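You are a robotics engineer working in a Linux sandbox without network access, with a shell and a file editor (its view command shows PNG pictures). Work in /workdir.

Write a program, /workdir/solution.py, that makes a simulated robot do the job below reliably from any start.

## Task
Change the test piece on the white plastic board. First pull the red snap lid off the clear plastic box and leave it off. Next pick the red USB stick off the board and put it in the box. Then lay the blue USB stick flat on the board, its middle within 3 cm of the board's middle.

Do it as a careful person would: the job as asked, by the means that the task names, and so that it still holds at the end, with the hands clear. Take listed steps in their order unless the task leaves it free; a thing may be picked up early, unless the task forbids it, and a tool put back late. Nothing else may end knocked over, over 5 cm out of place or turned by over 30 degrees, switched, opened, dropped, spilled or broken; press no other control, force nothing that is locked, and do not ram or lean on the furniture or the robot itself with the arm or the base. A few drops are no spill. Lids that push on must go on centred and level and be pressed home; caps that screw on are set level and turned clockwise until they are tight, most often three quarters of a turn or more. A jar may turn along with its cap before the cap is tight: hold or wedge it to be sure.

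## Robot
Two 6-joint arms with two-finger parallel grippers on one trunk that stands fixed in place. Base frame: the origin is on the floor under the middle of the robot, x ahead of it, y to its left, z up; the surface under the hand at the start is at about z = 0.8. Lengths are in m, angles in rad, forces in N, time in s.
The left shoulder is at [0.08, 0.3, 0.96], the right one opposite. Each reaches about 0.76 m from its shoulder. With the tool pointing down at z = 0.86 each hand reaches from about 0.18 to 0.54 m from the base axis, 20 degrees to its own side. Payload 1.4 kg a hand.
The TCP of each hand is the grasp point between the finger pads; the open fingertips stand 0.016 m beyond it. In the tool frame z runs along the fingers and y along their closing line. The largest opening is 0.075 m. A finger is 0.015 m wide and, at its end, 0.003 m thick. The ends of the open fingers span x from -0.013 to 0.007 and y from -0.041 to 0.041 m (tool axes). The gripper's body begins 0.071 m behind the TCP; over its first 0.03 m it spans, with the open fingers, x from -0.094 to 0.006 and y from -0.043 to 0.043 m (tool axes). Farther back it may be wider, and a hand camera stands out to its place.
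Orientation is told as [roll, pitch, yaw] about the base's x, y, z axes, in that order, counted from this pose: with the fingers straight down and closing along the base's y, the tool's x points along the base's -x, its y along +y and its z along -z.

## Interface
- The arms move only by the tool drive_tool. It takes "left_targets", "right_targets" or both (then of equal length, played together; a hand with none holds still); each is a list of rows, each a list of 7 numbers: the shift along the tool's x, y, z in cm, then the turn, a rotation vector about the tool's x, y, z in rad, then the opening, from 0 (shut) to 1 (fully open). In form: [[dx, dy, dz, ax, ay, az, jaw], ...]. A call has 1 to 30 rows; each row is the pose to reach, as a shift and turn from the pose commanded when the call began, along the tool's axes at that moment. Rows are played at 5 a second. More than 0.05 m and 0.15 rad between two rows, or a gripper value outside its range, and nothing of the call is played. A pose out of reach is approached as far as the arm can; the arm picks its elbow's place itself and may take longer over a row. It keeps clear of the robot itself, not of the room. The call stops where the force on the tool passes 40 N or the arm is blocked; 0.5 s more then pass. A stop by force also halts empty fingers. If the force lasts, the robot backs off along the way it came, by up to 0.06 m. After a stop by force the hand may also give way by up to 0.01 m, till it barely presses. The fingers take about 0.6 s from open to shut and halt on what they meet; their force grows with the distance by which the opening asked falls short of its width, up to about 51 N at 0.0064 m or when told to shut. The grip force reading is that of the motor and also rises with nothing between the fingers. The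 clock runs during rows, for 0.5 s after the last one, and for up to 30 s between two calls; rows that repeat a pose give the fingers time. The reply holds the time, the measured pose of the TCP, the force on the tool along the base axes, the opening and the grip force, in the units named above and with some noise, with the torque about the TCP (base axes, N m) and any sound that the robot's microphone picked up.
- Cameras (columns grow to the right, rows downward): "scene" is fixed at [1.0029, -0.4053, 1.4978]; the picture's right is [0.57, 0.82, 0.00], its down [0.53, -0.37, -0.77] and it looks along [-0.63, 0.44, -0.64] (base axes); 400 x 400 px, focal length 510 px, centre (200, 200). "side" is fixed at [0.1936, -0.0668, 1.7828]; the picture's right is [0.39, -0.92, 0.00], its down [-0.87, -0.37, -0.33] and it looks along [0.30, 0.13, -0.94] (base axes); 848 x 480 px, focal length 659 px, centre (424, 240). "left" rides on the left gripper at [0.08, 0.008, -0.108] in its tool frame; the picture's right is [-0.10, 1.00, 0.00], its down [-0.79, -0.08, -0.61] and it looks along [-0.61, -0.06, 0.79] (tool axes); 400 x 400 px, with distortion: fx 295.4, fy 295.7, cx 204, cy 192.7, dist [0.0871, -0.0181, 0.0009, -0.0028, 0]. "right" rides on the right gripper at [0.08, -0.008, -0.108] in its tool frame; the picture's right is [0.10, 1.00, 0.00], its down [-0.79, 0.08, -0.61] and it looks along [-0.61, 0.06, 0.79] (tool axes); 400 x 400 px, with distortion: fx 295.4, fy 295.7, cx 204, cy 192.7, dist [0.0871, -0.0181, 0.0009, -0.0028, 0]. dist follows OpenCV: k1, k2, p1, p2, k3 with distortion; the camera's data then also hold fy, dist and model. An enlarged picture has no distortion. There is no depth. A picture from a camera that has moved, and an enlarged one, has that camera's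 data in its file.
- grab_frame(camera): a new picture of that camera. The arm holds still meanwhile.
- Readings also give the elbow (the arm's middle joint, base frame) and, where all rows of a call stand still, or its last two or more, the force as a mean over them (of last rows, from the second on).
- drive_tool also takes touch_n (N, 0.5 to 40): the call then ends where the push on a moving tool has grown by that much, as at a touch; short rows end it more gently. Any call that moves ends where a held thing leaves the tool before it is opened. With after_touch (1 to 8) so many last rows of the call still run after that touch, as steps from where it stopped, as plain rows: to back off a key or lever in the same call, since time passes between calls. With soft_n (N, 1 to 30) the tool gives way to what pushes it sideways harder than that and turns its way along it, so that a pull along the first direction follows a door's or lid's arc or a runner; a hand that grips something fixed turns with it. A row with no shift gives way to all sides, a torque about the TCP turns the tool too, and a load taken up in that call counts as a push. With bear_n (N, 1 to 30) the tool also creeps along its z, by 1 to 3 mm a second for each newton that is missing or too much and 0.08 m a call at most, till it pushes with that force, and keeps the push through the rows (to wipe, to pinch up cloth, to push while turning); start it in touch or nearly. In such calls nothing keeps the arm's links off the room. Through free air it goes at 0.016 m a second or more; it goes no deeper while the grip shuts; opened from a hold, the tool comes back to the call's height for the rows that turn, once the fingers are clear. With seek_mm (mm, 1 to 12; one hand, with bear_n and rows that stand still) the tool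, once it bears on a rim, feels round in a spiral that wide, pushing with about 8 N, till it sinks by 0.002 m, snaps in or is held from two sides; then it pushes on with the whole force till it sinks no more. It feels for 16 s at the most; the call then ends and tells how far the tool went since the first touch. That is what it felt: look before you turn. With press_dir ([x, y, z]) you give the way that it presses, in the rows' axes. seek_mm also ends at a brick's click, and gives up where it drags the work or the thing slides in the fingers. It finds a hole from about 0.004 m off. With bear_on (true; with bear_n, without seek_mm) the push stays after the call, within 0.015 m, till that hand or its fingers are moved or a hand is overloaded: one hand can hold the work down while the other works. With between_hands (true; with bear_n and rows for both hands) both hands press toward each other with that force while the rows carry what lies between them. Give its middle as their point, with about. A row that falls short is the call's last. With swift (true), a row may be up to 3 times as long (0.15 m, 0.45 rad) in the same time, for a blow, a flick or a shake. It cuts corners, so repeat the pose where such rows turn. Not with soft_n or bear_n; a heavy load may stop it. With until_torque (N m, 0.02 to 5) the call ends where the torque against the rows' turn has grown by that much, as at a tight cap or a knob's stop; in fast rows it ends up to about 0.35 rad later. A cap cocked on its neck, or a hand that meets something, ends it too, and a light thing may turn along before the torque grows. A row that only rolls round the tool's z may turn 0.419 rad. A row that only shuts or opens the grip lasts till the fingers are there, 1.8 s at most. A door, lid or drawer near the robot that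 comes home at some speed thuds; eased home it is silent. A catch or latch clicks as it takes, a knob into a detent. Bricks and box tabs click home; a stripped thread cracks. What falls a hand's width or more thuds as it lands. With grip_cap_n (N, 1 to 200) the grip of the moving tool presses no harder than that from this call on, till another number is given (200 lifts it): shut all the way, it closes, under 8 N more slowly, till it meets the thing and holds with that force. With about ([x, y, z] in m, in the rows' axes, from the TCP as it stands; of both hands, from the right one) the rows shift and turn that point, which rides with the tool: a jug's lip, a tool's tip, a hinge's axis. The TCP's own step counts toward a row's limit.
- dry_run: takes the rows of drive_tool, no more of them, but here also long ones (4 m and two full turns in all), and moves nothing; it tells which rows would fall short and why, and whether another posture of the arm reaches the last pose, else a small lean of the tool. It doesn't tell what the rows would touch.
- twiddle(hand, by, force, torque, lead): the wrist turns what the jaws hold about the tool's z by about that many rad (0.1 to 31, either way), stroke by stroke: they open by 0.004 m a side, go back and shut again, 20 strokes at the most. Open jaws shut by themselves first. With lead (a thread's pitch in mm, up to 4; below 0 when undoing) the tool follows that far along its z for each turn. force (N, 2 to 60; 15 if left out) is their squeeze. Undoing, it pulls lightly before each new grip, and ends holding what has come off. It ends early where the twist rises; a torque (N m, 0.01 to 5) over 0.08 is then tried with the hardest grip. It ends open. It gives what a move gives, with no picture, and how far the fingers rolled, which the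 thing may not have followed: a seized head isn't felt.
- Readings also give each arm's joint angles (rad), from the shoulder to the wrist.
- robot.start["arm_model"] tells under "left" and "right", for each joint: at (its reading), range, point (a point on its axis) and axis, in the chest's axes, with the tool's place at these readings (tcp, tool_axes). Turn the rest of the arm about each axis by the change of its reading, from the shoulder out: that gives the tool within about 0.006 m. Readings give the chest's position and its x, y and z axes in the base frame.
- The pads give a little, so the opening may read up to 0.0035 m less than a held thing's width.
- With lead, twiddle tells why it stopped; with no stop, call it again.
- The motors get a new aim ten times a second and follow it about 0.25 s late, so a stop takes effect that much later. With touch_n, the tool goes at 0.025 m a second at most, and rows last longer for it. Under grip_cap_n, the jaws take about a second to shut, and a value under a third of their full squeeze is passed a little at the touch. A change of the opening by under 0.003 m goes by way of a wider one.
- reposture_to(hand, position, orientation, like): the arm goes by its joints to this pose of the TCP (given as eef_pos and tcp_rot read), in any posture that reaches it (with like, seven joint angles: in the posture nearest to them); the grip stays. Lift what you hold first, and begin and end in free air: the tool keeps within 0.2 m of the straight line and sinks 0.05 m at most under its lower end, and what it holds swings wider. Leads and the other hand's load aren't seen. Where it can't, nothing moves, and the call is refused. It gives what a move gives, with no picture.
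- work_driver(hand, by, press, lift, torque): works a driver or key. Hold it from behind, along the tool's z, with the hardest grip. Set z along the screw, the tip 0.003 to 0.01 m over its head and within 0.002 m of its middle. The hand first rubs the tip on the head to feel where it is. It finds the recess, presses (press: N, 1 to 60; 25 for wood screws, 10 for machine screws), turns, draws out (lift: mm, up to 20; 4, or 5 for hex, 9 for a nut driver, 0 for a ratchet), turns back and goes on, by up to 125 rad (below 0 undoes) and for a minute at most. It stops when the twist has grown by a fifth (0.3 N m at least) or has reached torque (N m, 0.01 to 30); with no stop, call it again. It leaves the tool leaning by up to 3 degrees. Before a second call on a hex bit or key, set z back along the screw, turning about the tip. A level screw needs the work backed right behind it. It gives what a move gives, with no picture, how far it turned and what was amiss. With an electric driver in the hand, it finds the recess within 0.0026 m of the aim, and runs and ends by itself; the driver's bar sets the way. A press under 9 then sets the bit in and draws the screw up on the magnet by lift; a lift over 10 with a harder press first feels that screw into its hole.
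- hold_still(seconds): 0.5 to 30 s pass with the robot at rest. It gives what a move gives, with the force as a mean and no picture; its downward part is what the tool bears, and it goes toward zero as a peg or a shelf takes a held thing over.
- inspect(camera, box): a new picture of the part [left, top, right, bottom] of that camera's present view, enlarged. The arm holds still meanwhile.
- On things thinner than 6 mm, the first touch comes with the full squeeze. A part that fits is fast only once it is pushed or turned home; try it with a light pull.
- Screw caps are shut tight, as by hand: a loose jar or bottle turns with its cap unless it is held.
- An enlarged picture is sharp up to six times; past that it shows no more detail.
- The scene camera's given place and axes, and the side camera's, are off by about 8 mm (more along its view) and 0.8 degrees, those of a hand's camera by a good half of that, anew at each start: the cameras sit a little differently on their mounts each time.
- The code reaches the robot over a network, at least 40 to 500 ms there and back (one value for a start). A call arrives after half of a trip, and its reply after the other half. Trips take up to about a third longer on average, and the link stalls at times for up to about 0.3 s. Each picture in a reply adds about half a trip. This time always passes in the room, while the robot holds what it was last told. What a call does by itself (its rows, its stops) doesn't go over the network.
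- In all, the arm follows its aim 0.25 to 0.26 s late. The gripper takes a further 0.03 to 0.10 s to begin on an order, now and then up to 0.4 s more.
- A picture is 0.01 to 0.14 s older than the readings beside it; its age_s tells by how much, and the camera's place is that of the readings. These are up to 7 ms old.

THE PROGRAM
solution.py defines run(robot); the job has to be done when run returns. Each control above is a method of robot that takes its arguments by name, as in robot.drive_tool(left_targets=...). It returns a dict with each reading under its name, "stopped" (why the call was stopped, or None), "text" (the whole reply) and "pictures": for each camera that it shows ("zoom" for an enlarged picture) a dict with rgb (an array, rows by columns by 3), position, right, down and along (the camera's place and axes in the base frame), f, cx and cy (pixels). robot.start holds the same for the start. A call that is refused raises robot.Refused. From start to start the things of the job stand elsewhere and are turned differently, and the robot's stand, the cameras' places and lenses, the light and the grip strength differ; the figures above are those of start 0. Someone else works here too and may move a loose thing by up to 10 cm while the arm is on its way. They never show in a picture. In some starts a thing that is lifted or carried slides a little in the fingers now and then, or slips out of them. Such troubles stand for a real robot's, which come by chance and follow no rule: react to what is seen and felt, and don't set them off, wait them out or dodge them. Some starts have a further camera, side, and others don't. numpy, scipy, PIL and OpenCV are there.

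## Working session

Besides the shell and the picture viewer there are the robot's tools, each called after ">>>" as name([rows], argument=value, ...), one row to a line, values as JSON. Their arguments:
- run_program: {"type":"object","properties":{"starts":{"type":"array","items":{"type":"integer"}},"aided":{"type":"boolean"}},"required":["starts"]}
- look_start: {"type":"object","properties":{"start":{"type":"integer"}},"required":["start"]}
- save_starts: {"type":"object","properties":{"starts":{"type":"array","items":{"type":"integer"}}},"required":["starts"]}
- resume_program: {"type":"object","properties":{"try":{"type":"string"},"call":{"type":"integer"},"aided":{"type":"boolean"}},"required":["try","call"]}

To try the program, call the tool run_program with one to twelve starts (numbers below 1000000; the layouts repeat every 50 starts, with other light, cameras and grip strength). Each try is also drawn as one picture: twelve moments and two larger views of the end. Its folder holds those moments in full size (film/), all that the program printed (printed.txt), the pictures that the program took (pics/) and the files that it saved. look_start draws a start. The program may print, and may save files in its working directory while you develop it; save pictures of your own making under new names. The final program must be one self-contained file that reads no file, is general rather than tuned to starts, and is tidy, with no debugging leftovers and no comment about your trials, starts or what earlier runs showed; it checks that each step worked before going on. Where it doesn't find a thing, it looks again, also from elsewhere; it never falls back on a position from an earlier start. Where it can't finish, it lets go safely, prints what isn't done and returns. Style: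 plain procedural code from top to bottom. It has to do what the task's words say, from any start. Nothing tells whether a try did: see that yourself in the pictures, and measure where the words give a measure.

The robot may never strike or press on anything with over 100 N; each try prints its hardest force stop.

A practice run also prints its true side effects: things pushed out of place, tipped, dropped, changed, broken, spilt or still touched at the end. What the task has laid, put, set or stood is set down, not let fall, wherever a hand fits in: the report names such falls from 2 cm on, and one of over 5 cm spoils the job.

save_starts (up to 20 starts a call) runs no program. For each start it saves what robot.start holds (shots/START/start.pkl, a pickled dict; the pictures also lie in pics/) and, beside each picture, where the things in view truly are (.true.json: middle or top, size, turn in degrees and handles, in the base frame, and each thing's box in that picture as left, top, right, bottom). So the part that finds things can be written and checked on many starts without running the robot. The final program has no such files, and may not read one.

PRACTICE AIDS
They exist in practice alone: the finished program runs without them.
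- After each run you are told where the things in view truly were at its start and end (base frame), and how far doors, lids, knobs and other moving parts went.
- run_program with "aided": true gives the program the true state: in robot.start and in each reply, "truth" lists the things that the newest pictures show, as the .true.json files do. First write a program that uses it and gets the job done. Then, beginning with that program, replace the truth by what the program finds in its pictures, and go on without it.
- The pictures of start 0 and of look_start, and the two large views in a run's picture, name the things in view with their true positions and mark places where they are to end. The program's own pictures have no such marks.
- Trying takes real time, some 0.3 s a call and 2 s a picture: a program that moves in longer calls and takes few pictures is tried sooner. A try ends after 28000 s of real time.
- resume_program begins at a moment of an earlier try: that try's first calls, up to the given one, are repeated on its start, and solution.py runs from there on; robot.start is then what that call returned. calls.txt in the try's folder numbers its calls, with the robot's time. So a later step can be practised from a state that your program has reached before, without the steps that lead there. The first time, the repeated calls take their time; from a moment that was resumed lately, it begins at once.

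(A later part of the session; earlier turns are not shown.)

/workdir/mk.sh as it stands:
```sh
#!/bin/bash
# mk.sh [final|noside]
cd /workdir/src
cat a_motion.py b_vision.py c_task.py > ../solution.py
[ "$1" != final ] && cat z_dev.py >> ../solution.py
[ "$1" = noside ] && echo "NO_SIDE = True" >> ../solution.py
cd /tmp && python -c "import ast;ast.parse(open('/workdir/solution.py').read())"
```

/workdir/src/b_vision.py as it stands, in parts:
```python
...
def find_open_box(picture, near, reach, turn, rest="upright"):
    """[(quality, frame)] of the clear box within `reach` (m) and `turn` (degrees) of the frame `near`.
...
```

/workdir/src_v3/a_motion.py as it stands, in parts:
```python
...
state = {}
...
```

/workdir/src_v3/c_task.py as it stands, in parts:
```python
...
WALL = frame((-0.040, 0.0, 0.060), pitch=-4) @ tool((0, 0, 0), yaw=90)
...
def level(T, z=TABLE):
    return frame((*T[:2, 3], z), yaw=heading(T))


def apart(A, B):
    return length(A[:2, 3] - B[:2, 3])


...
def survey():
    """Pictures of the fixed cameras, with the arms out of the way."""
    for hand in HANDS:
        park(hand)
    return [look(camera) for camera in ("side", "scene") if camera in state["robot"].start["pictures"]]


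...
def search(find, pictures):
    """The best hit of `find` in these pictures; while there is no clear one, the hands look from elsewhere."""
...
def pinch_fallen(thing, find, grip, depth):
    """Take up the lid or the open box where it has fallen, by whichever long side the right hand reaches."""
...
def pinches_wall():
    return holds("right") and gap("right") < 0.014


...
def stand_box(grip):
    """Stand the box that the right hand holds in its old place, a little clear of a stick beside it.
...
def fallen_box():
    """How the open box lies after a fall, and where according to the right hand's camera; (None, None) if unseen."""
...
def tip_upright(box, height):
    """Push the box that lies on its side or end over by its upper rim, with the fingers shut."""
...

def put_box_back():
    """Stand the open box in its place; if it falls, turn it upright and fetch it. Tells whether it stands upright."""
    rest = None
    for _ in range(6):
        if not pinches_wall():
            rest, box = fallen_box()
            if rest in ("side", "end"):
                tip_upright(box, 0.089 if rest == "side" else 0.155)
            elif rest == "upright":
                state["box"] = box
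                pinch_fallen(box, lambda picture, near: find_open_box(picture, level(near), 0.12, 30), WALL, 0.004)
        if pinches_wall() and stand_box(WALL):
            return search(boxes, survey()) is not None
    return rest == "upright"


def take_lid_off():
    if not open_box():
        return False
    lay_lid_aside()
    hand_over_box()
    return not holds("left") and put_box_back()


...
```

```bash
cd /workdir && python - <<'EOF'
s=open('src/c_task.py').read()
a=s.index('def put_box_back'); b=s.index('def take_lid_off')
new='''def put_box_back():
    """Stand the open box in its place; if it falls, turn it upright and fetch it. Tells whether it stands upright."""
    if pinches_wall() and stand_box(WALL) and search(boxes, survey()) is not None:
        return True
    rest = None
    for _ in range(7):
        rest, box = fallen_box()
        if rest in ("side", "end"):
            tip_upright(box, 0.089 if rest == "side" else 0.155)
        elif rest == "upright":
            state["box"] = box
            if apart(box, state["home"]) < 0.036 and abs(box[:3, 1] @ state["home"][:3, 0]) < 0.3:
                break
            pinch_fallen(box, lambda picture, near: find_open_box(picture, level(near), 0.12, 30), WALL, 0.004)
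            if pinches_wall():
                stand_box(WALL)
    return rest == "upright"


'''
open('src/c_task.py','w').write(s[:a]+new+s[b:])
EOF
cat > disp.py <<'EOF'
import sys,pickle,glob,numpy as np
for d in sorted(sum([glob.glob(x) for x in sys.argv[1:]],[])):
    try: L=pickle.load(open(d+'/log.pkl','rb'))
    except FileNotFoundError: continue
    seq=[]
    for e in L:
        for t in e['now'].get('truth',[]):
            if t['name']=='sample box' and t['centre'][2]<0.85: seq.append((e['tag'],t['centre'],t['yaw']))
    lift=[s for s in seq if 'lift_closed' in s[0]]
    if not lift: continue
    a=lift[-1]; b=seq[-1]
    print(d[5:],a[1][:2],(1000*(np.array(b[1])-a[1])).round()[:2],'d=%.0f'%(1000*np.linalg.norm((np.array(b[1])-a[1])[:2])),'turn %.0f'%((b[2]-a[2]+90)%180-90))
EOF
python disp.py 'runs/018*' 'runs/019*' 'runs/020*' 'runs/023*'
```

```text
018_start12 [0.592, -0.17] [-22.   2.] d=22 turn -4
018_start26 [0.55, -0.282] [-13.   0.] d=13 turn -1
018_start3 [0.468, -0.17] [ 7. -2.] d=7 turn 1
018_start6 [0.422, -0.17] [13. -5.] d=14 turn -1
019_start100 [0.55, -0.152] [-23.   0.] d=23 turn 0
019_start101 [0.49, -0.17] [ 7. -3.] d=8 turn -3
019_start102 [0.406, -0.17] [2. 3.] d=4 turn 2
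019_start104 [0.45, -0.23] [-7. -1.] d=7 turn -2
019_start105 [0.5, -0.105] [0. 0.] d=0 turn 0
019_start107 [0.489, -0.17] [11.  3.] d=11 turn 0
019_start109 [0.459, -0.22] [15. -6.] d=16 turn -4
019_start110 [0.416, -0.22] [15. -5.] d=16 turn 3
019_start111 [0.5, -0.114] [ 3. -4.] d=5 turn -1
019_start113 [0.392, -0.17] [ 4. -1.] d=4 turn -1
019_start114 [0.55, -0.117] [-23.  -4.] d=23 turn 0
019_start115 [0.5, -0.266] [ 5. -3.] d=6 turn 0
020_start105 [0.5, -0.105] [-140.  -69.] d=156 turn -63
020_start107 [0.489, -0.17] [8. 2.] d=8 turn 0
020_start113 [0.392, -0.17] [-9.  2.] d=9 turn 2
020_start116 [0.518, -0.17] [21. -4.] d=21 turn -1
020_start118 [0.5, -0.273] [-1. -8.] d=8 turn -1
020_start119 [0.55, -0.205] [-5. -2.] d=5 turn -1
020_start120 [0.55, -0.114] [-15.  -9.] d=17 turn -3
020_start121 [0.539, -0.17] [-15.  -7.] d=17 turn 0
020_start122 [0.424, -0.17] [7. 1.] d=7 turn 1
020_start123 [0.45, -0.115] [ 4. -6.] d=7 turn 2
020_start124 [0.445, -0.12] [8. 3.] d=9 turn 2
020_start125 [0.541, -0.12] [-11.   1.] d=11 turn 0
023_start105 [0.5, -0.105] [25.  4.] d=25 turn -4
023_start107 [0.489, -0.17] [12. -5.] d=13 turn -1
023_start113 [0.392, -0.17] [0. 0.] d=0 turn 0
023_start116 [0.518, -0.17] [ 7. -5.] d=9 turn -2
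023_start118 [0.5, -0.273] [0. 0.] d=0 turn 0
023_start120 [0.55, -0.114] [0. 0.] d=0 turn 0
```

```bash
cd /workdir && grep -nE "SLIP|fallen_box|put_box_back|pic [0-9]+ (side|scene)|!!" runs/023_start118/trace.txt | grep -v "fallen_boxes\|find_open" | sed 's/  */ /g' | cut -c1-230 | head -20; echo; grep -nE "SLIP|fallen_box|put_box_back|pic [0-9]+ (side|scene)|!!" runs/023_start113/trace.txt | grep -v "fallen_boxes\|find_open" | sed 's/  */ /g' | cut -c1-230 | head -20; sed -n 70,95p runs/023_start118/calls.txt | cut -c1-120; grep "approach = " runs/023_start113/trace.txt | head -1; tail -2 runs/023_start113/printed.txt
```

```text
2: 13.4 pic 0 side call 6 sam[0.5,-0.273,0.83]-90t0 usb[0.472,0.006,0.817]-60t0 usb[0.333,-0.317,0.804]-90t0 lid[0.5,-0.273,0.859]-90t0
3: 13.4 pic 1 scene call 7 sam[0.5,-0.273,0.83]-90t0 usb[0.472,0.006,0.817]-60t0 usb[0.333,-0.317,0.804]-90t0 lid[0.5,-0.273,0.859]-90t0
11: 13.4 pic 2 side call 8 sam[0.5,-0.273,0.83]-90t0 usb[0.472,0.006,0.817]-60t0 usb[0.333,-0.317,0.804]-90t0 lid[0.5,-0.273,0.859]-90t0
12: 13.4 pic 3 scene call 9 sam[0.5,-0.273,0.83]-90t0 usb[0.472,0.006,0.817]-60t0 usb[0.333,-0.317,0.804]-90t0 lid[0.5,-0.273,0.859]-90t0
47: 97.5 !! 52 ['take_lid_off', 'open_box', 'pull_lid'] None heard: pop
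58: 151.6 EMULATED SLIP hand_over_box/withdraw_left right <0.384 -0.046 0.953 h82 t50>
60: 166.9 >put_box_back
61: 166.9 >fallen_box
62: 172.7 pic 16 side call 84 sam[0.423,0.0,0.889]-82t81 usb[0.472,0.006,0.817]-59t0 usb[0.333,-0.317,0.804]-90t0 lid[0.412,-0.547,0.813]-108t3
63: 172.7 pic 17 scene call 85 sam[0.423,0.0,0.889]-82t81 usb[0.472,0.006,0.817]-59t0 usb[0.333,-0.317,0.804]-90t0 lid[0.412,-0.547,0.813]-108t3
72: 222.2 gap right 0.0747 call 89 <0.271 -0.549 0.987 h-2 t5> ['fallen_box', 'set_jaw']
83: 227.5 fallen_box = [None None]
84: 227.5 >fallen_box
85: 236.6 pic 20 side call 93 sam[0.423,0.0,0.889]-82t81 usb[0.472,0.006,0.817]-59t0 usb[0.333,-0.317,0.804]-90t0 lid[0.412,-0.547,0.813]-108t3
86: 236.6 pic 21 scene call 94 sam[0.423,0.0,0.889]-82t81 usb[0.472,0.006,0.817]-59t0 usb[0.333,-0.317,0.804]-90t0 lid[0.412,-0.547,0.813]-108t3
105: 287.7 fallen_box = [None None]
106: 287.7 >fallen_box
107: 296.3 pic 24 side call 102 sam[0.423,0.0,0.889]-82t81 usb[0.472,0.006,0.817]-59t0 usb[0.333,-0.317,0.804]-90t0 lid[0.412,-0.547,0.813]-108t3
108: 296.3 pic 25 scene call 103 sam[0.423,0.0,0.889]-82t81 usb[0.472,0.006,0.817]-59t0 usb[0.333,-0.317,0.804]-90t0 lid[0.412,-0.547,0.813]-108t3
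127: 340.2 fallen_box = [None None]

3: 12.7 pic 1 side call 6 sam[0.392,-0.17,0.83]-90t0 usb[0.491,0.151,0.817]-15t0 usb[0.285,-0.253,0.804]-90t0 usb[0.582,-0.35,0.804]-94t0 lid[0.392,-0.17,0.859]-90t0
4: 12.7 pic 2 scene call 7 sam[0.392,-0.17,0.83]-90t0 usb[0.491,0.151,0.817]-15t0 usb[0.285,-0.253,0.804]-90t0 usb[0.582,-0.35,0.804]-94t0 lid[0.392,-0.17,0.859]-90t0
12: 12.7 pic 3 side call 8 sam[0.392,-0.17,0.83]-90t0 usb[0.491,0.151,0.817]-15t0 usb[0.285,-0.253,0.804]-90t0 usb[0.582,-0.35,0.804]-94t0 lid[0.392,-0.17,0.859]-90t0
13: 12.7 pic 4 scene call 9 sam[0.392,-0.17,0.83]-90t0 usb[0.491,0.151,0.817]-15t0 usb[0.285,-0.253,0.804]-90t0 usb[0.582,-0.35,0.804]-94t0 lid[0.392,-0.17,0.859]-90t0
50: 70.8 !! 52 ['take_lid_off', 'open_box', 'pull_lid'] None heard: pop
54: 83.0 EMULATED SLIP lay_lid_aside/lower left <0.426 0.014 0.934 h-88 t81>
67: 142.3 !! 101 ['let_go', 'lower', 'follow'] stopped in row 1 (left hand): the arm was blocked; the commanded pose is now the measured one
70 130.2 s drive_tool
71 132.9 s drive_tool
72 135.3 s drive_tool
73 137.0 s drive_tool
74 141.7 s drive_tool
75 143.9 s drive_tool
76 145.1 s drive_tool
77 147.8 s drive_tool
78 149.9 s drive_tool
79 151.6 s drive_tool
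80 156.1 s drive_tool
81 158.7 s drive_tool
82 161.4 s drive_tool
83 166.9 s drive_tool
84 172.7 s drive_tool
85 173.2 s grab_frame
86 174.1 s grab_frame
87 201.5 s drive_tool
88 202.0 s grab_frame
89 220.2 s drive_tool
90 222.2 s drive_tool
91 227.5 s drive_tool
92 228.0 s grab_frame
93 236.6 s drive_tool
94 237.2 s grab_frame
95 238.0 s grab_frame
  30.8   approach = [<0.392 -0.167 0.795 h-0 t0> <0.350 -0.137 0.878 h-63 t0>]
Not done: take the lid off the box; put the red stick in the box; lay the blue stick on the board
time 156.9 calls 106 pics 18 {'left': array([10.,  2., -1.]), 'right': array([ 8., -2., -7.])}
```

```bash
cd /workdir && grep "approach = " runs/023_start118/trace.txt | head -1; grep find_board runs/023_start118/trace.txt | head -2 | cut -c1-200; ./mk.sh && echo 'resumed(frame((0.5,-0.273,0.8),yaw=0), frame((0.411,0.051,0.813),yaw=0), ((2,-3,4),(-7,8,7)), put_box_back)
lay_blue_on_board = lambda: True' >> solution.py
```

```text
  39.1   approach = [<0.496 -0.282 0.798 h-2 t3> <0.457 -0.248 0.880 h6 t3>]
  13.4   find_board pic <0.457 -0.017 0.813 h30 t0> = [[1.210 <0.405 0.045 0.813 h30 t0>]]
  13.4   find_board pic <0.457 -0.017 0.813 h30 t0> = [[1.436 <0.393 0.033 0.813 h30 t0>]]
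```

>>> resume_program(try="023_start118", call=84, aided=true)

```text
start 118: the program ran to its end; ended at 516 s after 121 calls; force stops 0; side effects: none; picture: runs/025_start118/film.png
truly, at the start (base frame, m): sample box middle [0.5, -0.273, 0.83], turned -90.0 degrees; usb stick middle [0.472, 0.006, 0.817], turned -60.0 degrees; usb stick middle [0.333, -0.317, 0.804], turned -90.0 degrees; white plastic board middle [0.411, 0.051, 0.806], turned -59.0 degrees; lid middle [0.5, -0.273, 0.859], turned -90.0 degrees; camera target plate middle [0.361, -0.136, 0.813], turned -60.0 degrees; dowel pin middle [0.714, -0.261, 0.829], turned -90.0 degrees; dowel pin middle [0.714, -0.209, 0.829], turned -90.0 degrees; usb stick middle [0.69, -0.453, 0.804], turned -94.0 degrees; pin stand middle [0.74, -0.235, 0.809], turned -90.0 degrees; red test lead middle [0.745, 0.194, 0.803]; dowel pin middle [0.766, -0.261, 0.829], turned -90.0 degrees; dowel pin middle [0.766, -0.209, 0.829], turned -90.0 degrees; usb stick middle [0.745, -0.458, 0.804], turned -85.0 degrees; usb stick middle [0.695, -0.558, 0.804], turned -87.0 degrees; usb stick middle [0.8, -0.453, 0.804], turned -102.0 degrees
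truly, at the end (base frame, m): sample box middle [0.529, -0.268, 0.83], turned -91.0 degrees; usb stick middle [0.527, -0.258, 0.808], turned -91.0 degrees; usb stick middle [0.333, -0.317, 0.804], turned -90.0 degrees; white plastic board middle [0.411, 0.051, 0.806], turned -59.0 degrees; lid middle [0.412, -0.547, 0.813], turned -108.0 degrees
Done.
time 514.6 calls 117 pics 20 {'left': array([ 2., -3.,  4.]), 'right': array([-7.,  8.,  7.])}
```

```bash
cd /workdir && ./mk.sh && tail -3 solution.py
```

```text
        state["table"] = []
        return True
    find_workplace, take_lid_off = setup, first
```

>>> run_program(starts=[126,127,128,129,130,131,132,133,134,135,136,137], aided=true)

```text
start 126: the program ran to its end; ended at 389 s after 226 calls; force stops 0; side effects: none; picture: runs/026_start126/film.png
truly, at the start (base frame, m): sample box middle [0.55, -0.282, 0.83], turned -90.0 degrees; usb stick middle [0.398, 0.099, 0.817], turned 148.0 degrees; usb stick middle [0.383, -0.243, 0.804], turned -90.0 degrees; white plastic board middle [0.473, 0.088, 0.806], turned 148.0 degrees; camera target plate middle [0.43, 0.277, 0.813], turned 147.0 degrees; red test lead middle [0.795, 0.194, 0.803]; lid middle [0.55, -0.282, 0.859], turned -90.0 degrees
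truly, at the end (base frame, m): sample box middle [0.545, -0.284, 0.83], turned -94.0 degrees; usb stick middle [0.547, -0.273, 0.808], turned -104.0 degrees; usb stick middle [0.479, 0.082, 0.817], turned -177.0 degrees; white plastic board middle [0.473, 0.088, 0.806], turned 148.0 degrees; lid middle [0.431, -0.533, 0.813], turned -105.0 degrees; camera target plate middle [0.43, 0.277, 0.813], turned 147.0 degrees
83.6 ['open_box', 'pull_lid'] None heard: pop
Done.
time 388.4 calls 226 pics 40 {'left': array([-2., -1.,  0.]), 'right': array([-0.,  1.,  1.])}

start 127: the program ran to its end; ended at 486 s after 276 calls; force stops 0; side effects: none; picture: runs/026_start127/film.png
truly, at the start (base frame, m): sample box middle [0.509, -0.17, 0.83], turned -90.0 degrees; usb stick middle [0.48, 0.225, 0.817], turned 66.0 degrees; usb stick middle [0.33, -0.237, 0.804], turned -90.0 degrees; white plastic board middle [0.479, 0.149, 0.806], turned 66.0 degrees; lid middle [0.509, -0.17, 0.859], turned -90.0 degrees; camera target plate middle [0.66, 0.217, 0.813], turned 65.0 degrees; usb stick middle [0.699, -0.35, 0.804], turned -94.0 degrees; usb stick middle [0.704, -0.455, 0.804], turned -87.0 degrees; usb stick middle [0.754, -0.355, 0.804], turned -85.0 degrees; dowel pin middle [0.764, -0.211, 0.829], turned -90.0 degrees; dowel pin middle [0.764, -0.159, 0.829], turned -90.0 degrees; usb stick middle [0.759, -0.45, 0.804], turned -96.0 degrees; red test lead middle [0.795, 0.244, 0.803]; pin stand middle [0.79, -0.185, 0.809], turned -90.0 degrees; usb stick middle [0.809, -0.35, 0.804], turned -102.0 degrees; dowel pin middle [0.816, -0.211, 0.829], turned -90.0 degrees
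truly, at the end (base frame, m): sample box middle [0.508, -0.175, 0.83], turned -90.0 degrees; usb stick middle [0.508, -0.171, 0.808], turned 90.0 degrees; usb stick middle [0.479, 0.151, 0.817], turned 88.0 degrees; white plastic board middle [0.479, 0.149, 0.806], turned 66.0 degrees; lid middle [0.473, -0.447, 0.813], turned -107.0 degrees
87.1 ['open_box', 'pull_lid'] None heard: pop
Done.
time 485.1 calls 276 pics 45 {'left': array([-2.,  5.,  0.]), 'right': array([-2., -2.,  7.])}

start 128: the program ran to its end; ended at 354 s after 239 calls; force stops 0; side effects: none; picture: runs/026_start128/film.png
truly, at the start (base frame, m): sample box middle [0.471, -0.12, 0.83], turned -90.0 degrees; usb stick middle [0.443, 0.201, 0.817], turned -83.0 degrees; usb stick middle [0.375, -0.122, 0.804], turned -90.0 degrees; white plastic board middle [0.405, 0.267, 0.806], turned -83.0 degrees; lid middle [0.471, -0.12, 0.859], turned -90.0 degrees; camera target plate middle [0.285, 0.115, 0.813], turned -84.0 degrees; usb stick middle [0.661, -0.3, 0.804], turned -94.0 degrees; usb stick middle [0.666, -0.405, 0.804], turned -87.0 degrees; usb stick middle [0.716, -0.305, 0.804], turned -85.0 degrees; usb stick middle [0.721, -0.4, 0.804], turned -96.0 degrees; dowel pin middle [0.714, -0.161, 0.829], turned -90.0 degrees; red test lead middle [0.745, 0.294, 0.803]; dowel pin middle [0.714, -0.109, 0.829], turned -90.0 degrees; usb stick middle [0.771, -0.3, 0.804], turned -102.0 degrees; pin stand middle [0.74, -0.135, 0.809], turned -90.0 degrees; dowel pin middle [0.766, -0.161, 0.829], turned -90.0 degrees
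truly, at the end (base frame, m): sample box middle [0.479, -0.124, 0.83], turned -91.0 degrees; usb stick middle [0.478, -0.115, 0.808], turned -93.0 degrees; usb stick middle [0.401, 0.253, 0.817], turned 90.0 degrees; white plastic board middle [0.405, 0.267, 0.806], turned -83.0 degrees; lid middle [0.391, -0.33, 0.813], turned -110.0 degrees
73.7 ['open_box', 'pull_lid'] None heard: pop
Done.
time 353.9 calls 239 pics 40 {'left': array([ 6., -2., -5.]), 'right': array([-3.,  1.,  2.])}

start 129: the program ran to its end; ended at 378 s after 235 calls; force stops 0; side effects: none; picture: runs/026_start129/film.png
truly, at the start (base frame, m): sample box middle [0.503, -0.12, 0.83], turned -90.0 degrees; usb stick middle [0.401, 0.207, 0.817], turned 176.0 degrees; usb stick middle [0.388, -0.066, 0.804], turned -90.0 degrees; white plastic board middle [0.473, 0.232, 0.806], turned 176.0 degrees; camera target plate middle [0.348, 0.38, 0.813], turned 175.0 degrees; lid middle [0.503, -0.12, 0.859], turned -90.0 degrees; usb stick middle [0.693, -0.3, 0.804], turned -94.0 degrees; usb stick middle [0.698, -0.405, 0.804], turned -87.0 degrees; usb stick middle [0.748, -0.305, 0.804], turned -85.0 degrees; usb stick middle [0.753, -0.4, 0.804], turned -96.0 degrees; dowel pin middle [0.764, -0.161, 0.829], turned -90.0 degrees; red test lead middle [0.795, 0.294, 0.803]; usb stick middle [0.803, -0.3, 0.804], turned -102.0 degrees; dowel pin middle [0.764, -0.109, 0.829], turned -90.0 degrees; pin stand middle [0.79, -0.135, 0.809], turned -90.0 degrees
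truly, at the end (base frame, m): sample box middle [0.501, -0.124, 0.83], turned -91.0 degrees; usb stick middle [0.5, -0.113, 0.808], turned -91.0 degrees; usb stick middle [0.474, 0.243, 0.817], turned -98.0 degrees; white plastic board middle [0.473, 0.232, 0.806], turned 176.0 degrees; camera target plate middle [0.348, 0.38, 0.813], turned 175.0 degrees; lid middle [0.435, -0.392, 0.813], turned -107.0 degrees
77.0 ['open_box', 'pull_lid'] None heard: pop
Done.
time 377.4 calls 235 pics 39 {'left': array([-9.,  0., -2.]), 'right': array([-1.,  6.,  2.])}

start 130: the program ran to its end; ended at 371 s after 246 calls; force stops 0; side effects: none; picture: runs/026_start130/film.png
truly, at the start (base frame, m): sample box middle [0.558, -0.17, 0.83], turned -90.0 degrees; usb stick middle [0.358, 0.13, 0.817], turned 177.0 degrees; usb stick middle [0.277, -0.082, 0.804], turned -90.0 degrees; white plastic board middle [0.429, 0.157, 0.806], turned 177.0 degrees; camera target plate middle [0.3, 0.301, 0.813], turned 176.0 degrees; lid middle [0.558, -0.17, 0.859], turned -90.0 degrees; dowel pin middle [0.714, -0.211, 0.829], turned -90.0 degrees; dowel pin middle [0.714, -0.159, 0.829], turned -90.0 degrees; red test lead middle [0.745, 0.244, 0.803]; usb stick middle [0.748, -0.35, 0.804], turned -94.0 degrees; pin stand middle [0.74, -0.185, 0.809], turned -90.0 degrees; dowel pin middle [0.766, -0.211, 0.829], turned -90.0 degrees; usb stick middle [0.753, -0.455, 0.804], turned -87.0 degrees; dowel pin middle [0.766, -0.159, 0.829], turned -90.0 degrees; usb stick middle [0.803, -0.355, 0.804], turned -85.0 degrees; crimp pin middle [0.754, 0.044, 0.803], turned -59.0 degrees
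truly, at the end (base frame, m): sample box middle [0.535, -0.172, 0.83], turned -91.0 degrees; usb stick middle [0.533, -0.163, 0.808], turned -90.0 degrees; usb stick middle [0.427, 0.156, 0.817], turned -90.0 degrees; white plastic board middle [0.429, 0.157, 0.806], turned 177.0 degrees; lid middle [0.453, -0.409, 0.813], turned -107.0 degrees; camera target plate middle [0.301, 0.301, 0.813], turned 176.0 degrees
78.0 ['open_box', 'pull_lid'] None heard: pop
Done.
time 370.3 calls 246 pics 43 {'left': array([-7., -5.,  2.]), 'right': array([-5.,  1.,  5.])}

start 131: the program ran to its end; ended at 512 s after 257 calls; force stops 0; side effects: none; picture: runs/026_start131/film.png
truly, at the start (base frame, m): sample box middle [0.47, -0.17, 0.83], turned -90.0 degrees; usb stick middle [0.397, 0.233, 0.817], turned 89.0 degrees; usb stick middle [0.383, -0.18, 0.804], turned -90.0 degrees; white plastic board middle [0.426, 0.163, 0.806], turned 89.0 degrees; lid middle [0.47, -0.17, 0.859], turned -90.0 degrees; camera target plate middle [0.566, 0.297, 0.813], turned 88.0 degrees; usb stick middle [0.66, -0.35, 0.804], turned -94.0 degrees; usb stick middle [0.665, -0.455, 0.804], turned -87.0 degrees; usb stick middle [0.715, -0.355, 0.804], turned -85.0 degrees; usb stick middle [0.72, -0.45, 0.804], turned -96.0 degrees; dowel pin middle [0.764, -0.211, 0.829], turned -90.0 degrees; usb stick middle [0.77, -0.35, 0.804], turned -102.0 degrees; dowel pin middle [0.764, -0.159, 0.829], turned -90.0 degrees; red test lead middle [0.795, 0.244, 0.803]; pin stand middle [0.79, -0.185, 0.809], turned -90.0 degrees; dowel pin middle [0.816, -0.211, 0.829], turned -90.0 degrees
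truly, at the end (base frame, m): sample box middle [0.491, -0.172, 0.83], turned -88.0 degrees; usb stick middle [0.487, -0.17, 0.808], turned -89.0 degrees; usb stick middle [0.427, 0.163, 0.817], turned -89.0 degrees; white plastic board middle [0.426, 0.163, 0.806], turned 89.0 degrees; lid middle [0.448, -0.427, 0.813], turned -106.0 degrees; camera target plate middle [0.566, 0.297, 0.813], turned 88.0 degrees; usb stick middle [0.665, -0.455, 0.804], turned -87.0 degrees
99.8 ['open_box', 'pull_lid'] None heard: pop
Done.
time 510.6 calls 257 pics 42 {'left': array([ 3., -1., -1.]), 'right': array([-4., -3.,  6.])}

start 132: the program ran to its end; ended at 386 s after 233 calls; force stops 0; side effects: none; picture: runs/026_start132/film.png
truly, at the start (base frame, m): sample box middle [0.5, -0.083, 0.83], turned -90.0 degrees; usb stick middle [0.393, 0.299, 0.817], turned 116.0 degrees; usb stick middle [0.423, -0.11, 0.804], turned -90.0 degrees; white plastic board middle [0.451, 0.249, 0.806], turned 116.0 degrees; camera target plate middle [0.516, 0.431, 0.813], turned 115.0 degrees; lid middle [0.5, -0.083, 0.859], turned -90.0 degrees; usb stick middle [0.69, -0.263, 0.804], turned -94.0 degrees; usb stick middle [0.695, -0.368, 0.804], turned -87.0 degrees; dowel pin middle [0.714, -0.161, 0.829], turned -90.0 degrees; red test lead middle [0.745, 0.294, 0.803]; usb stick middle [0.745, -0.268, 0.804], turned -85.0 degrees; usb stick middle [0.75, -0.363, 0.804], turned -96.0 degrees; dowel pin middle [0.714, -0.109, 0.829], turned -90.0 degrees; pin stand middle [0.74, -0.135, 0.809], turned -90.0 degrees; dowel pin middle [0.766, -0.161, 0.829], turned -90.0 degrees; usb stick middle [0.8, -0.263, 0.804], turned -102.0 degrees
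truly, at the end (base frame, m): sample box middle [0.507, -0.085, 0.83], turned -87.0 degrees; usb stick middle [0.514, -0.101, 0.808], turned 105.0 degrees; usb stick middle [0.449, 0.244, 0.817], turned 90.0 degrees; white plastic board middle [0.451, 0.249, 0.806], turned 116.0 degrees; camera target plate middle [0.516, 0.431, 0.813], turned 115.0 degrees; lid middle [0.391, -0.274, 0.813], turned -111.0 degrees
64.7 ['open_box', 'pull_lid'] None heard: pop
Done.
time 385.8 calls 233 pics 39 {'left': array([-3.,  2.,  5.]), 'right': array([1., 5., 2.])}

start 133: the program ran to its end; ended at 509 s after 280 calls; force stops 0; side effects: none; picture: runs/026_start133/film.png
truly, at the start (base frame, m): sample box middle [0.5, -0.222, 0.83], turned -90.0 degrees; usb stick middle [0.503, 0.177, 0.817], turned 24.0 degrees; usb stick middle [0.411, -0.272, 0.804], turned -90.0 degrees; white plastic board middle [0.451, 0.121, 0.806], turned 24.0 degrees; lid middle [0.5, -0.222, 0.859], turned -90.0 degrees; usb stick middle [0.69, -0.402, 0.804], turned -94.0 degrees; dowel pin middle [0.714, -0.211, 0.829], turned -90.0 degrees; camera target plate middle [0.63, 0.049, 0.813], turned 23.0 degrees; dowel pin middle [0.714, -0.159, 0.829], turned -90.0 degrees; red test lead middle [0.745, 0.244, 0.803]; pin stand middle [0.74, -0.185, 0.809], turned -90.0 degrees; usb stick middle [0.695, -0.507, 0.804], turned -87.0 degrees; usb stick middle [0.745, -0.407, 0.804], turned -85.0 degrees; dowel pin middle [0.766, -0.211, 0.829], turned -90.0 degrees; dowel pin middle [0.766, -0.159, 0.829], turned -90.0 degrees; usb stick middle [0.75, -0.502, 0.804], turned -96.0 degrees
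truly, at the end (base frame, m): sample box middle [0.508, -0.225, 0.83], turned -90.0 degrees; usb stick middle [0.512, -0.231, 0.808], turned 89.0 degrees; usb stick middle [0.446, 0.123, 0.817], turned 94.0 degrees; white plastic board middle [0.452, 0.12, 0.806], turned 23.0 degrees; lid middle [0.405, -0.467, 0.813], turned -111.0 degrees
93.8 ['open_box', 'pull_lid'] None heard: pop
Done.
time 508.1 calls 280 pics 44 {'left': array([ 8.,  4., -4.]), 'right': array([0., 1., 4.])}

start 134: the program ran to its end; ended at 461 s after 285 calls; force stops 0; side effects: none; picture: runs/026_start134/film.png
truly, at the start (base frame, m): sample box middle [0.456, -0.17, 0.83], turned -90.0 degrees; usb stick middle [0.49, 0.207, 0.817], turned -7.0 degrees; usb stick middle [0.309, -0.249, 0.804], turned -90.0 degrees; white plastic board middle [0.417, 0.185, 0.806], turned -7.0 degrees; lid middle [0.456, -0.17, 0.859], turned -90.0 degrees; usb stick middle [0.646, -0.35, 0.804], turned -94.0 degrees; camera target plate middle [0.535, 0.032, 0.813], turned -8.0 degrees; dowel pin middle [0.714, -0.159, 0.829], turned -90.0 degrees; red test lead middle [0.745, 0.244, 0.803]; pin stand middle [0.74, -0.185, 0.809], turned -90.0 degrees; crimp pin middle [0.754, 0.044, 0.803], turned -59.0 degrees
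truly, at the end (base frame, m): sample box middle [0.459, -0.179, 0.83], turned -92.0 degrees; usb stick middle [0.455, -0.183, 0.808], turned 90.0 degrees; usb stick middle [0.407, 0.179, 0.817], turned 92.0 degrees; white plastic board middle [0.417, 0.185, 0.806], turned -7.0 degrees; lid middle [0.369, -0.371, 0.813], turned -109.0 degrees; usb stick middle [0.651, -0.455, 0.804], turned -87.0 degrees
77.2 ['open_box', 'pull_lid'] None heard: pop
Done.
time 460.5 calls 285 pics 47 {'left': array([ 5.,  2., -5.]), 'right': array([-4., -1.,  3.])}

start 135: the program ran to its end; ended at 425 s after 275 calls; force stops 0; side effects: none; picture: runs/026_start135/film.png
truly, at the start (base frame, m): sample box middle [0.55, -0.078, 0.83], turned -90.0 degrees; usb stick middle [0.452, 0.248, 0.817], turned -167.0 degrees; usb stick middle [0.466, -0.049, 0.804], turned -90.0 degrees; white plastic board middle [0.513, 0.293, 0.806], turned -167.0 degrees; camera target plate middle [0.35, 0.397, 0.813], turned -168.0 degrees; lid middle [0.55, -0.078, 0.859], turned -90.0 degrees; usb stick middle [0.74, -0.258, 0.804], turned -94.0 degrees; dowel pin middle [0.764, -0.161, 0.829], turned -90.0 degrees; red test lead middle [0.795, 0.294, 0.803]; dowel pin middle [0.764, -0.109, 0.829], turned -90.0 degrees; pin stand middle [0.79, -0.135, 0.809], turned -90.0 degrees
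truly, at the end (base frame, m): sample box middle [0.56, -0.078, 0.83], turned -90.0 degrees; usb stick middle [0.562, -0.093, 0.808], turned -90.0 degrees; usb stick middle [0.507, 0.284, 0.817], turned 92.0 degrees; white plastic board middle [0.513, 0.293, 0.806], turned -167.0 degrees; camera target plate middle [0.35, 0.397, 0.813], turned -168.0 degrees; lid middle [0.447, -0.271, 0.813], turned -112.0 degrees
78.2 ['open_box', 'pull_lid'] None heard: pop
Done.
time 424.6 calls 275 pics 45 {'left': array([-4., -2., -3.]), 'right': array([ 2.,  4., -1.])}

start 136: the program ran to its end; ended at 375 s after 232 calls; force stops 0; side effects: none; picture: runs/026_start136/film.png
truly, at the start (base frame, m): sample box middle [0.5, -0.281, 0.83], turned -90.0 degrees; usb stick middle [0.414, 0.104, 0.817], turned 115.0 degrees; usb stick middle [0.281, -0.244, 0.804], turned -90.0 degrees; white plastic board middle [0.471, 0.053, 0.806], turned 115.0 degrees; camera target plate middle [0.539, 0.234, 0.813], turned 114.0 degrees; red test lead middle [0.745, 0.194, 0.803]; lid middle [0.5, -0.281, 0.859], turned -90.0 degrees
truly, at the end (base frame, m): sample box middle [0.495, -0.282, 0.83], turned -93.0 degrees; usb stick middle [0.494, -0.273, 0.808], turned -93.0 degrees; usb stick middle [0.475, 0.048, 0.817], turned 175.0 degrees; white plastic board middle [0.471, 0.053, 0.806], turned 115.0 degrees; lid middle [0.426, -0.49, 0.813], turned -111.0 degrees; camera target plate middle [0.54, 0.234, 0.813], turned 114.0 degrees
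79.5 ['open_box', 'pull_lid'] None heard: pop
Done.
time 374.7 calls 232 pics 40 {'left': array([-1., -4.,  6.]), 'right': array([ 5., -5., -3.])}

start 137: the program ran to its end; ended at 354 s after 236 calls; force stops 0; side effects: none; picture: runs/026_start137/film.png
truly, at the start (base frame, m): sample box middle [0.45, -0.199, 0.83], turned -90.0 degrees; usb stick middle [0.484, 0.154, 0.817], turned -49.0 degrees; usb stick middle [0.324, -0.217, 0.804], turned -90.0 degrees; white plastic board middle [0.415, 0.187, 0.806], turned -49.0 degrees; lid middle [0.45, -0.199, 0.859], turned -90.0 degrees; red test lead middle [0.695, 0.244, 0.803]; camera target plate middle [0.401, -0.006, 0.813], turned -50.0 degrees; usb stick middle [0.64, -0.379, 0.804], turned -94.0 degrees; dowel pin middle [0.664, -0.211, 0.829], turned -90.0 degrees; dowel pin middle [0.664, -0.159, 0.829], turned -90.0 degrees; usb stick middle [0.645, -0.484, 0.804], turned -87.0 degrees; usb stick middle [0.695, -0.384, 0.804], turned -85.0 degrees; pin stand middle [0.69, -0.185, 0.809], turned -90.0 degrees; dowel pin middle [0.716, -0.211, 0.829], turned -90.0 degrees; dowel pin middle [0.716, -0.159, 0.829], turned -90.0 degrees; usb stick middle [0.7, -0.479, 0.804], turned -96.0 degrees
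truly, at the end (base frame, m): sample box middle [0.46, -0.198, 0.83], turned -91.0 degrees; usb stick middle [0.457, -0.204, 0.808], turned 92.0 degrees; usb stick middle [0.427, 0.187, 0.817], turned -120.0 degrees; white plastic board middle [0.415, 0.187, 0.806], turned -49.0 degrees; lid middle [0.406, -0.465, 0.813], turned -108.0 degrees; usb stick middle [0.645, -0.484, 0.804], turned -87.0 degrees; usb stick middle [0.64, -0.379, 0.804], turned -94.0 degrees
73.9 ['open_box', 'pull_lid'] None heard: pop
Done.
time 353.6 calls 236 pics 40 {'left': array([ 2., -4.,  3.]), 'right': array([-2.,  0.,  6.])}
```

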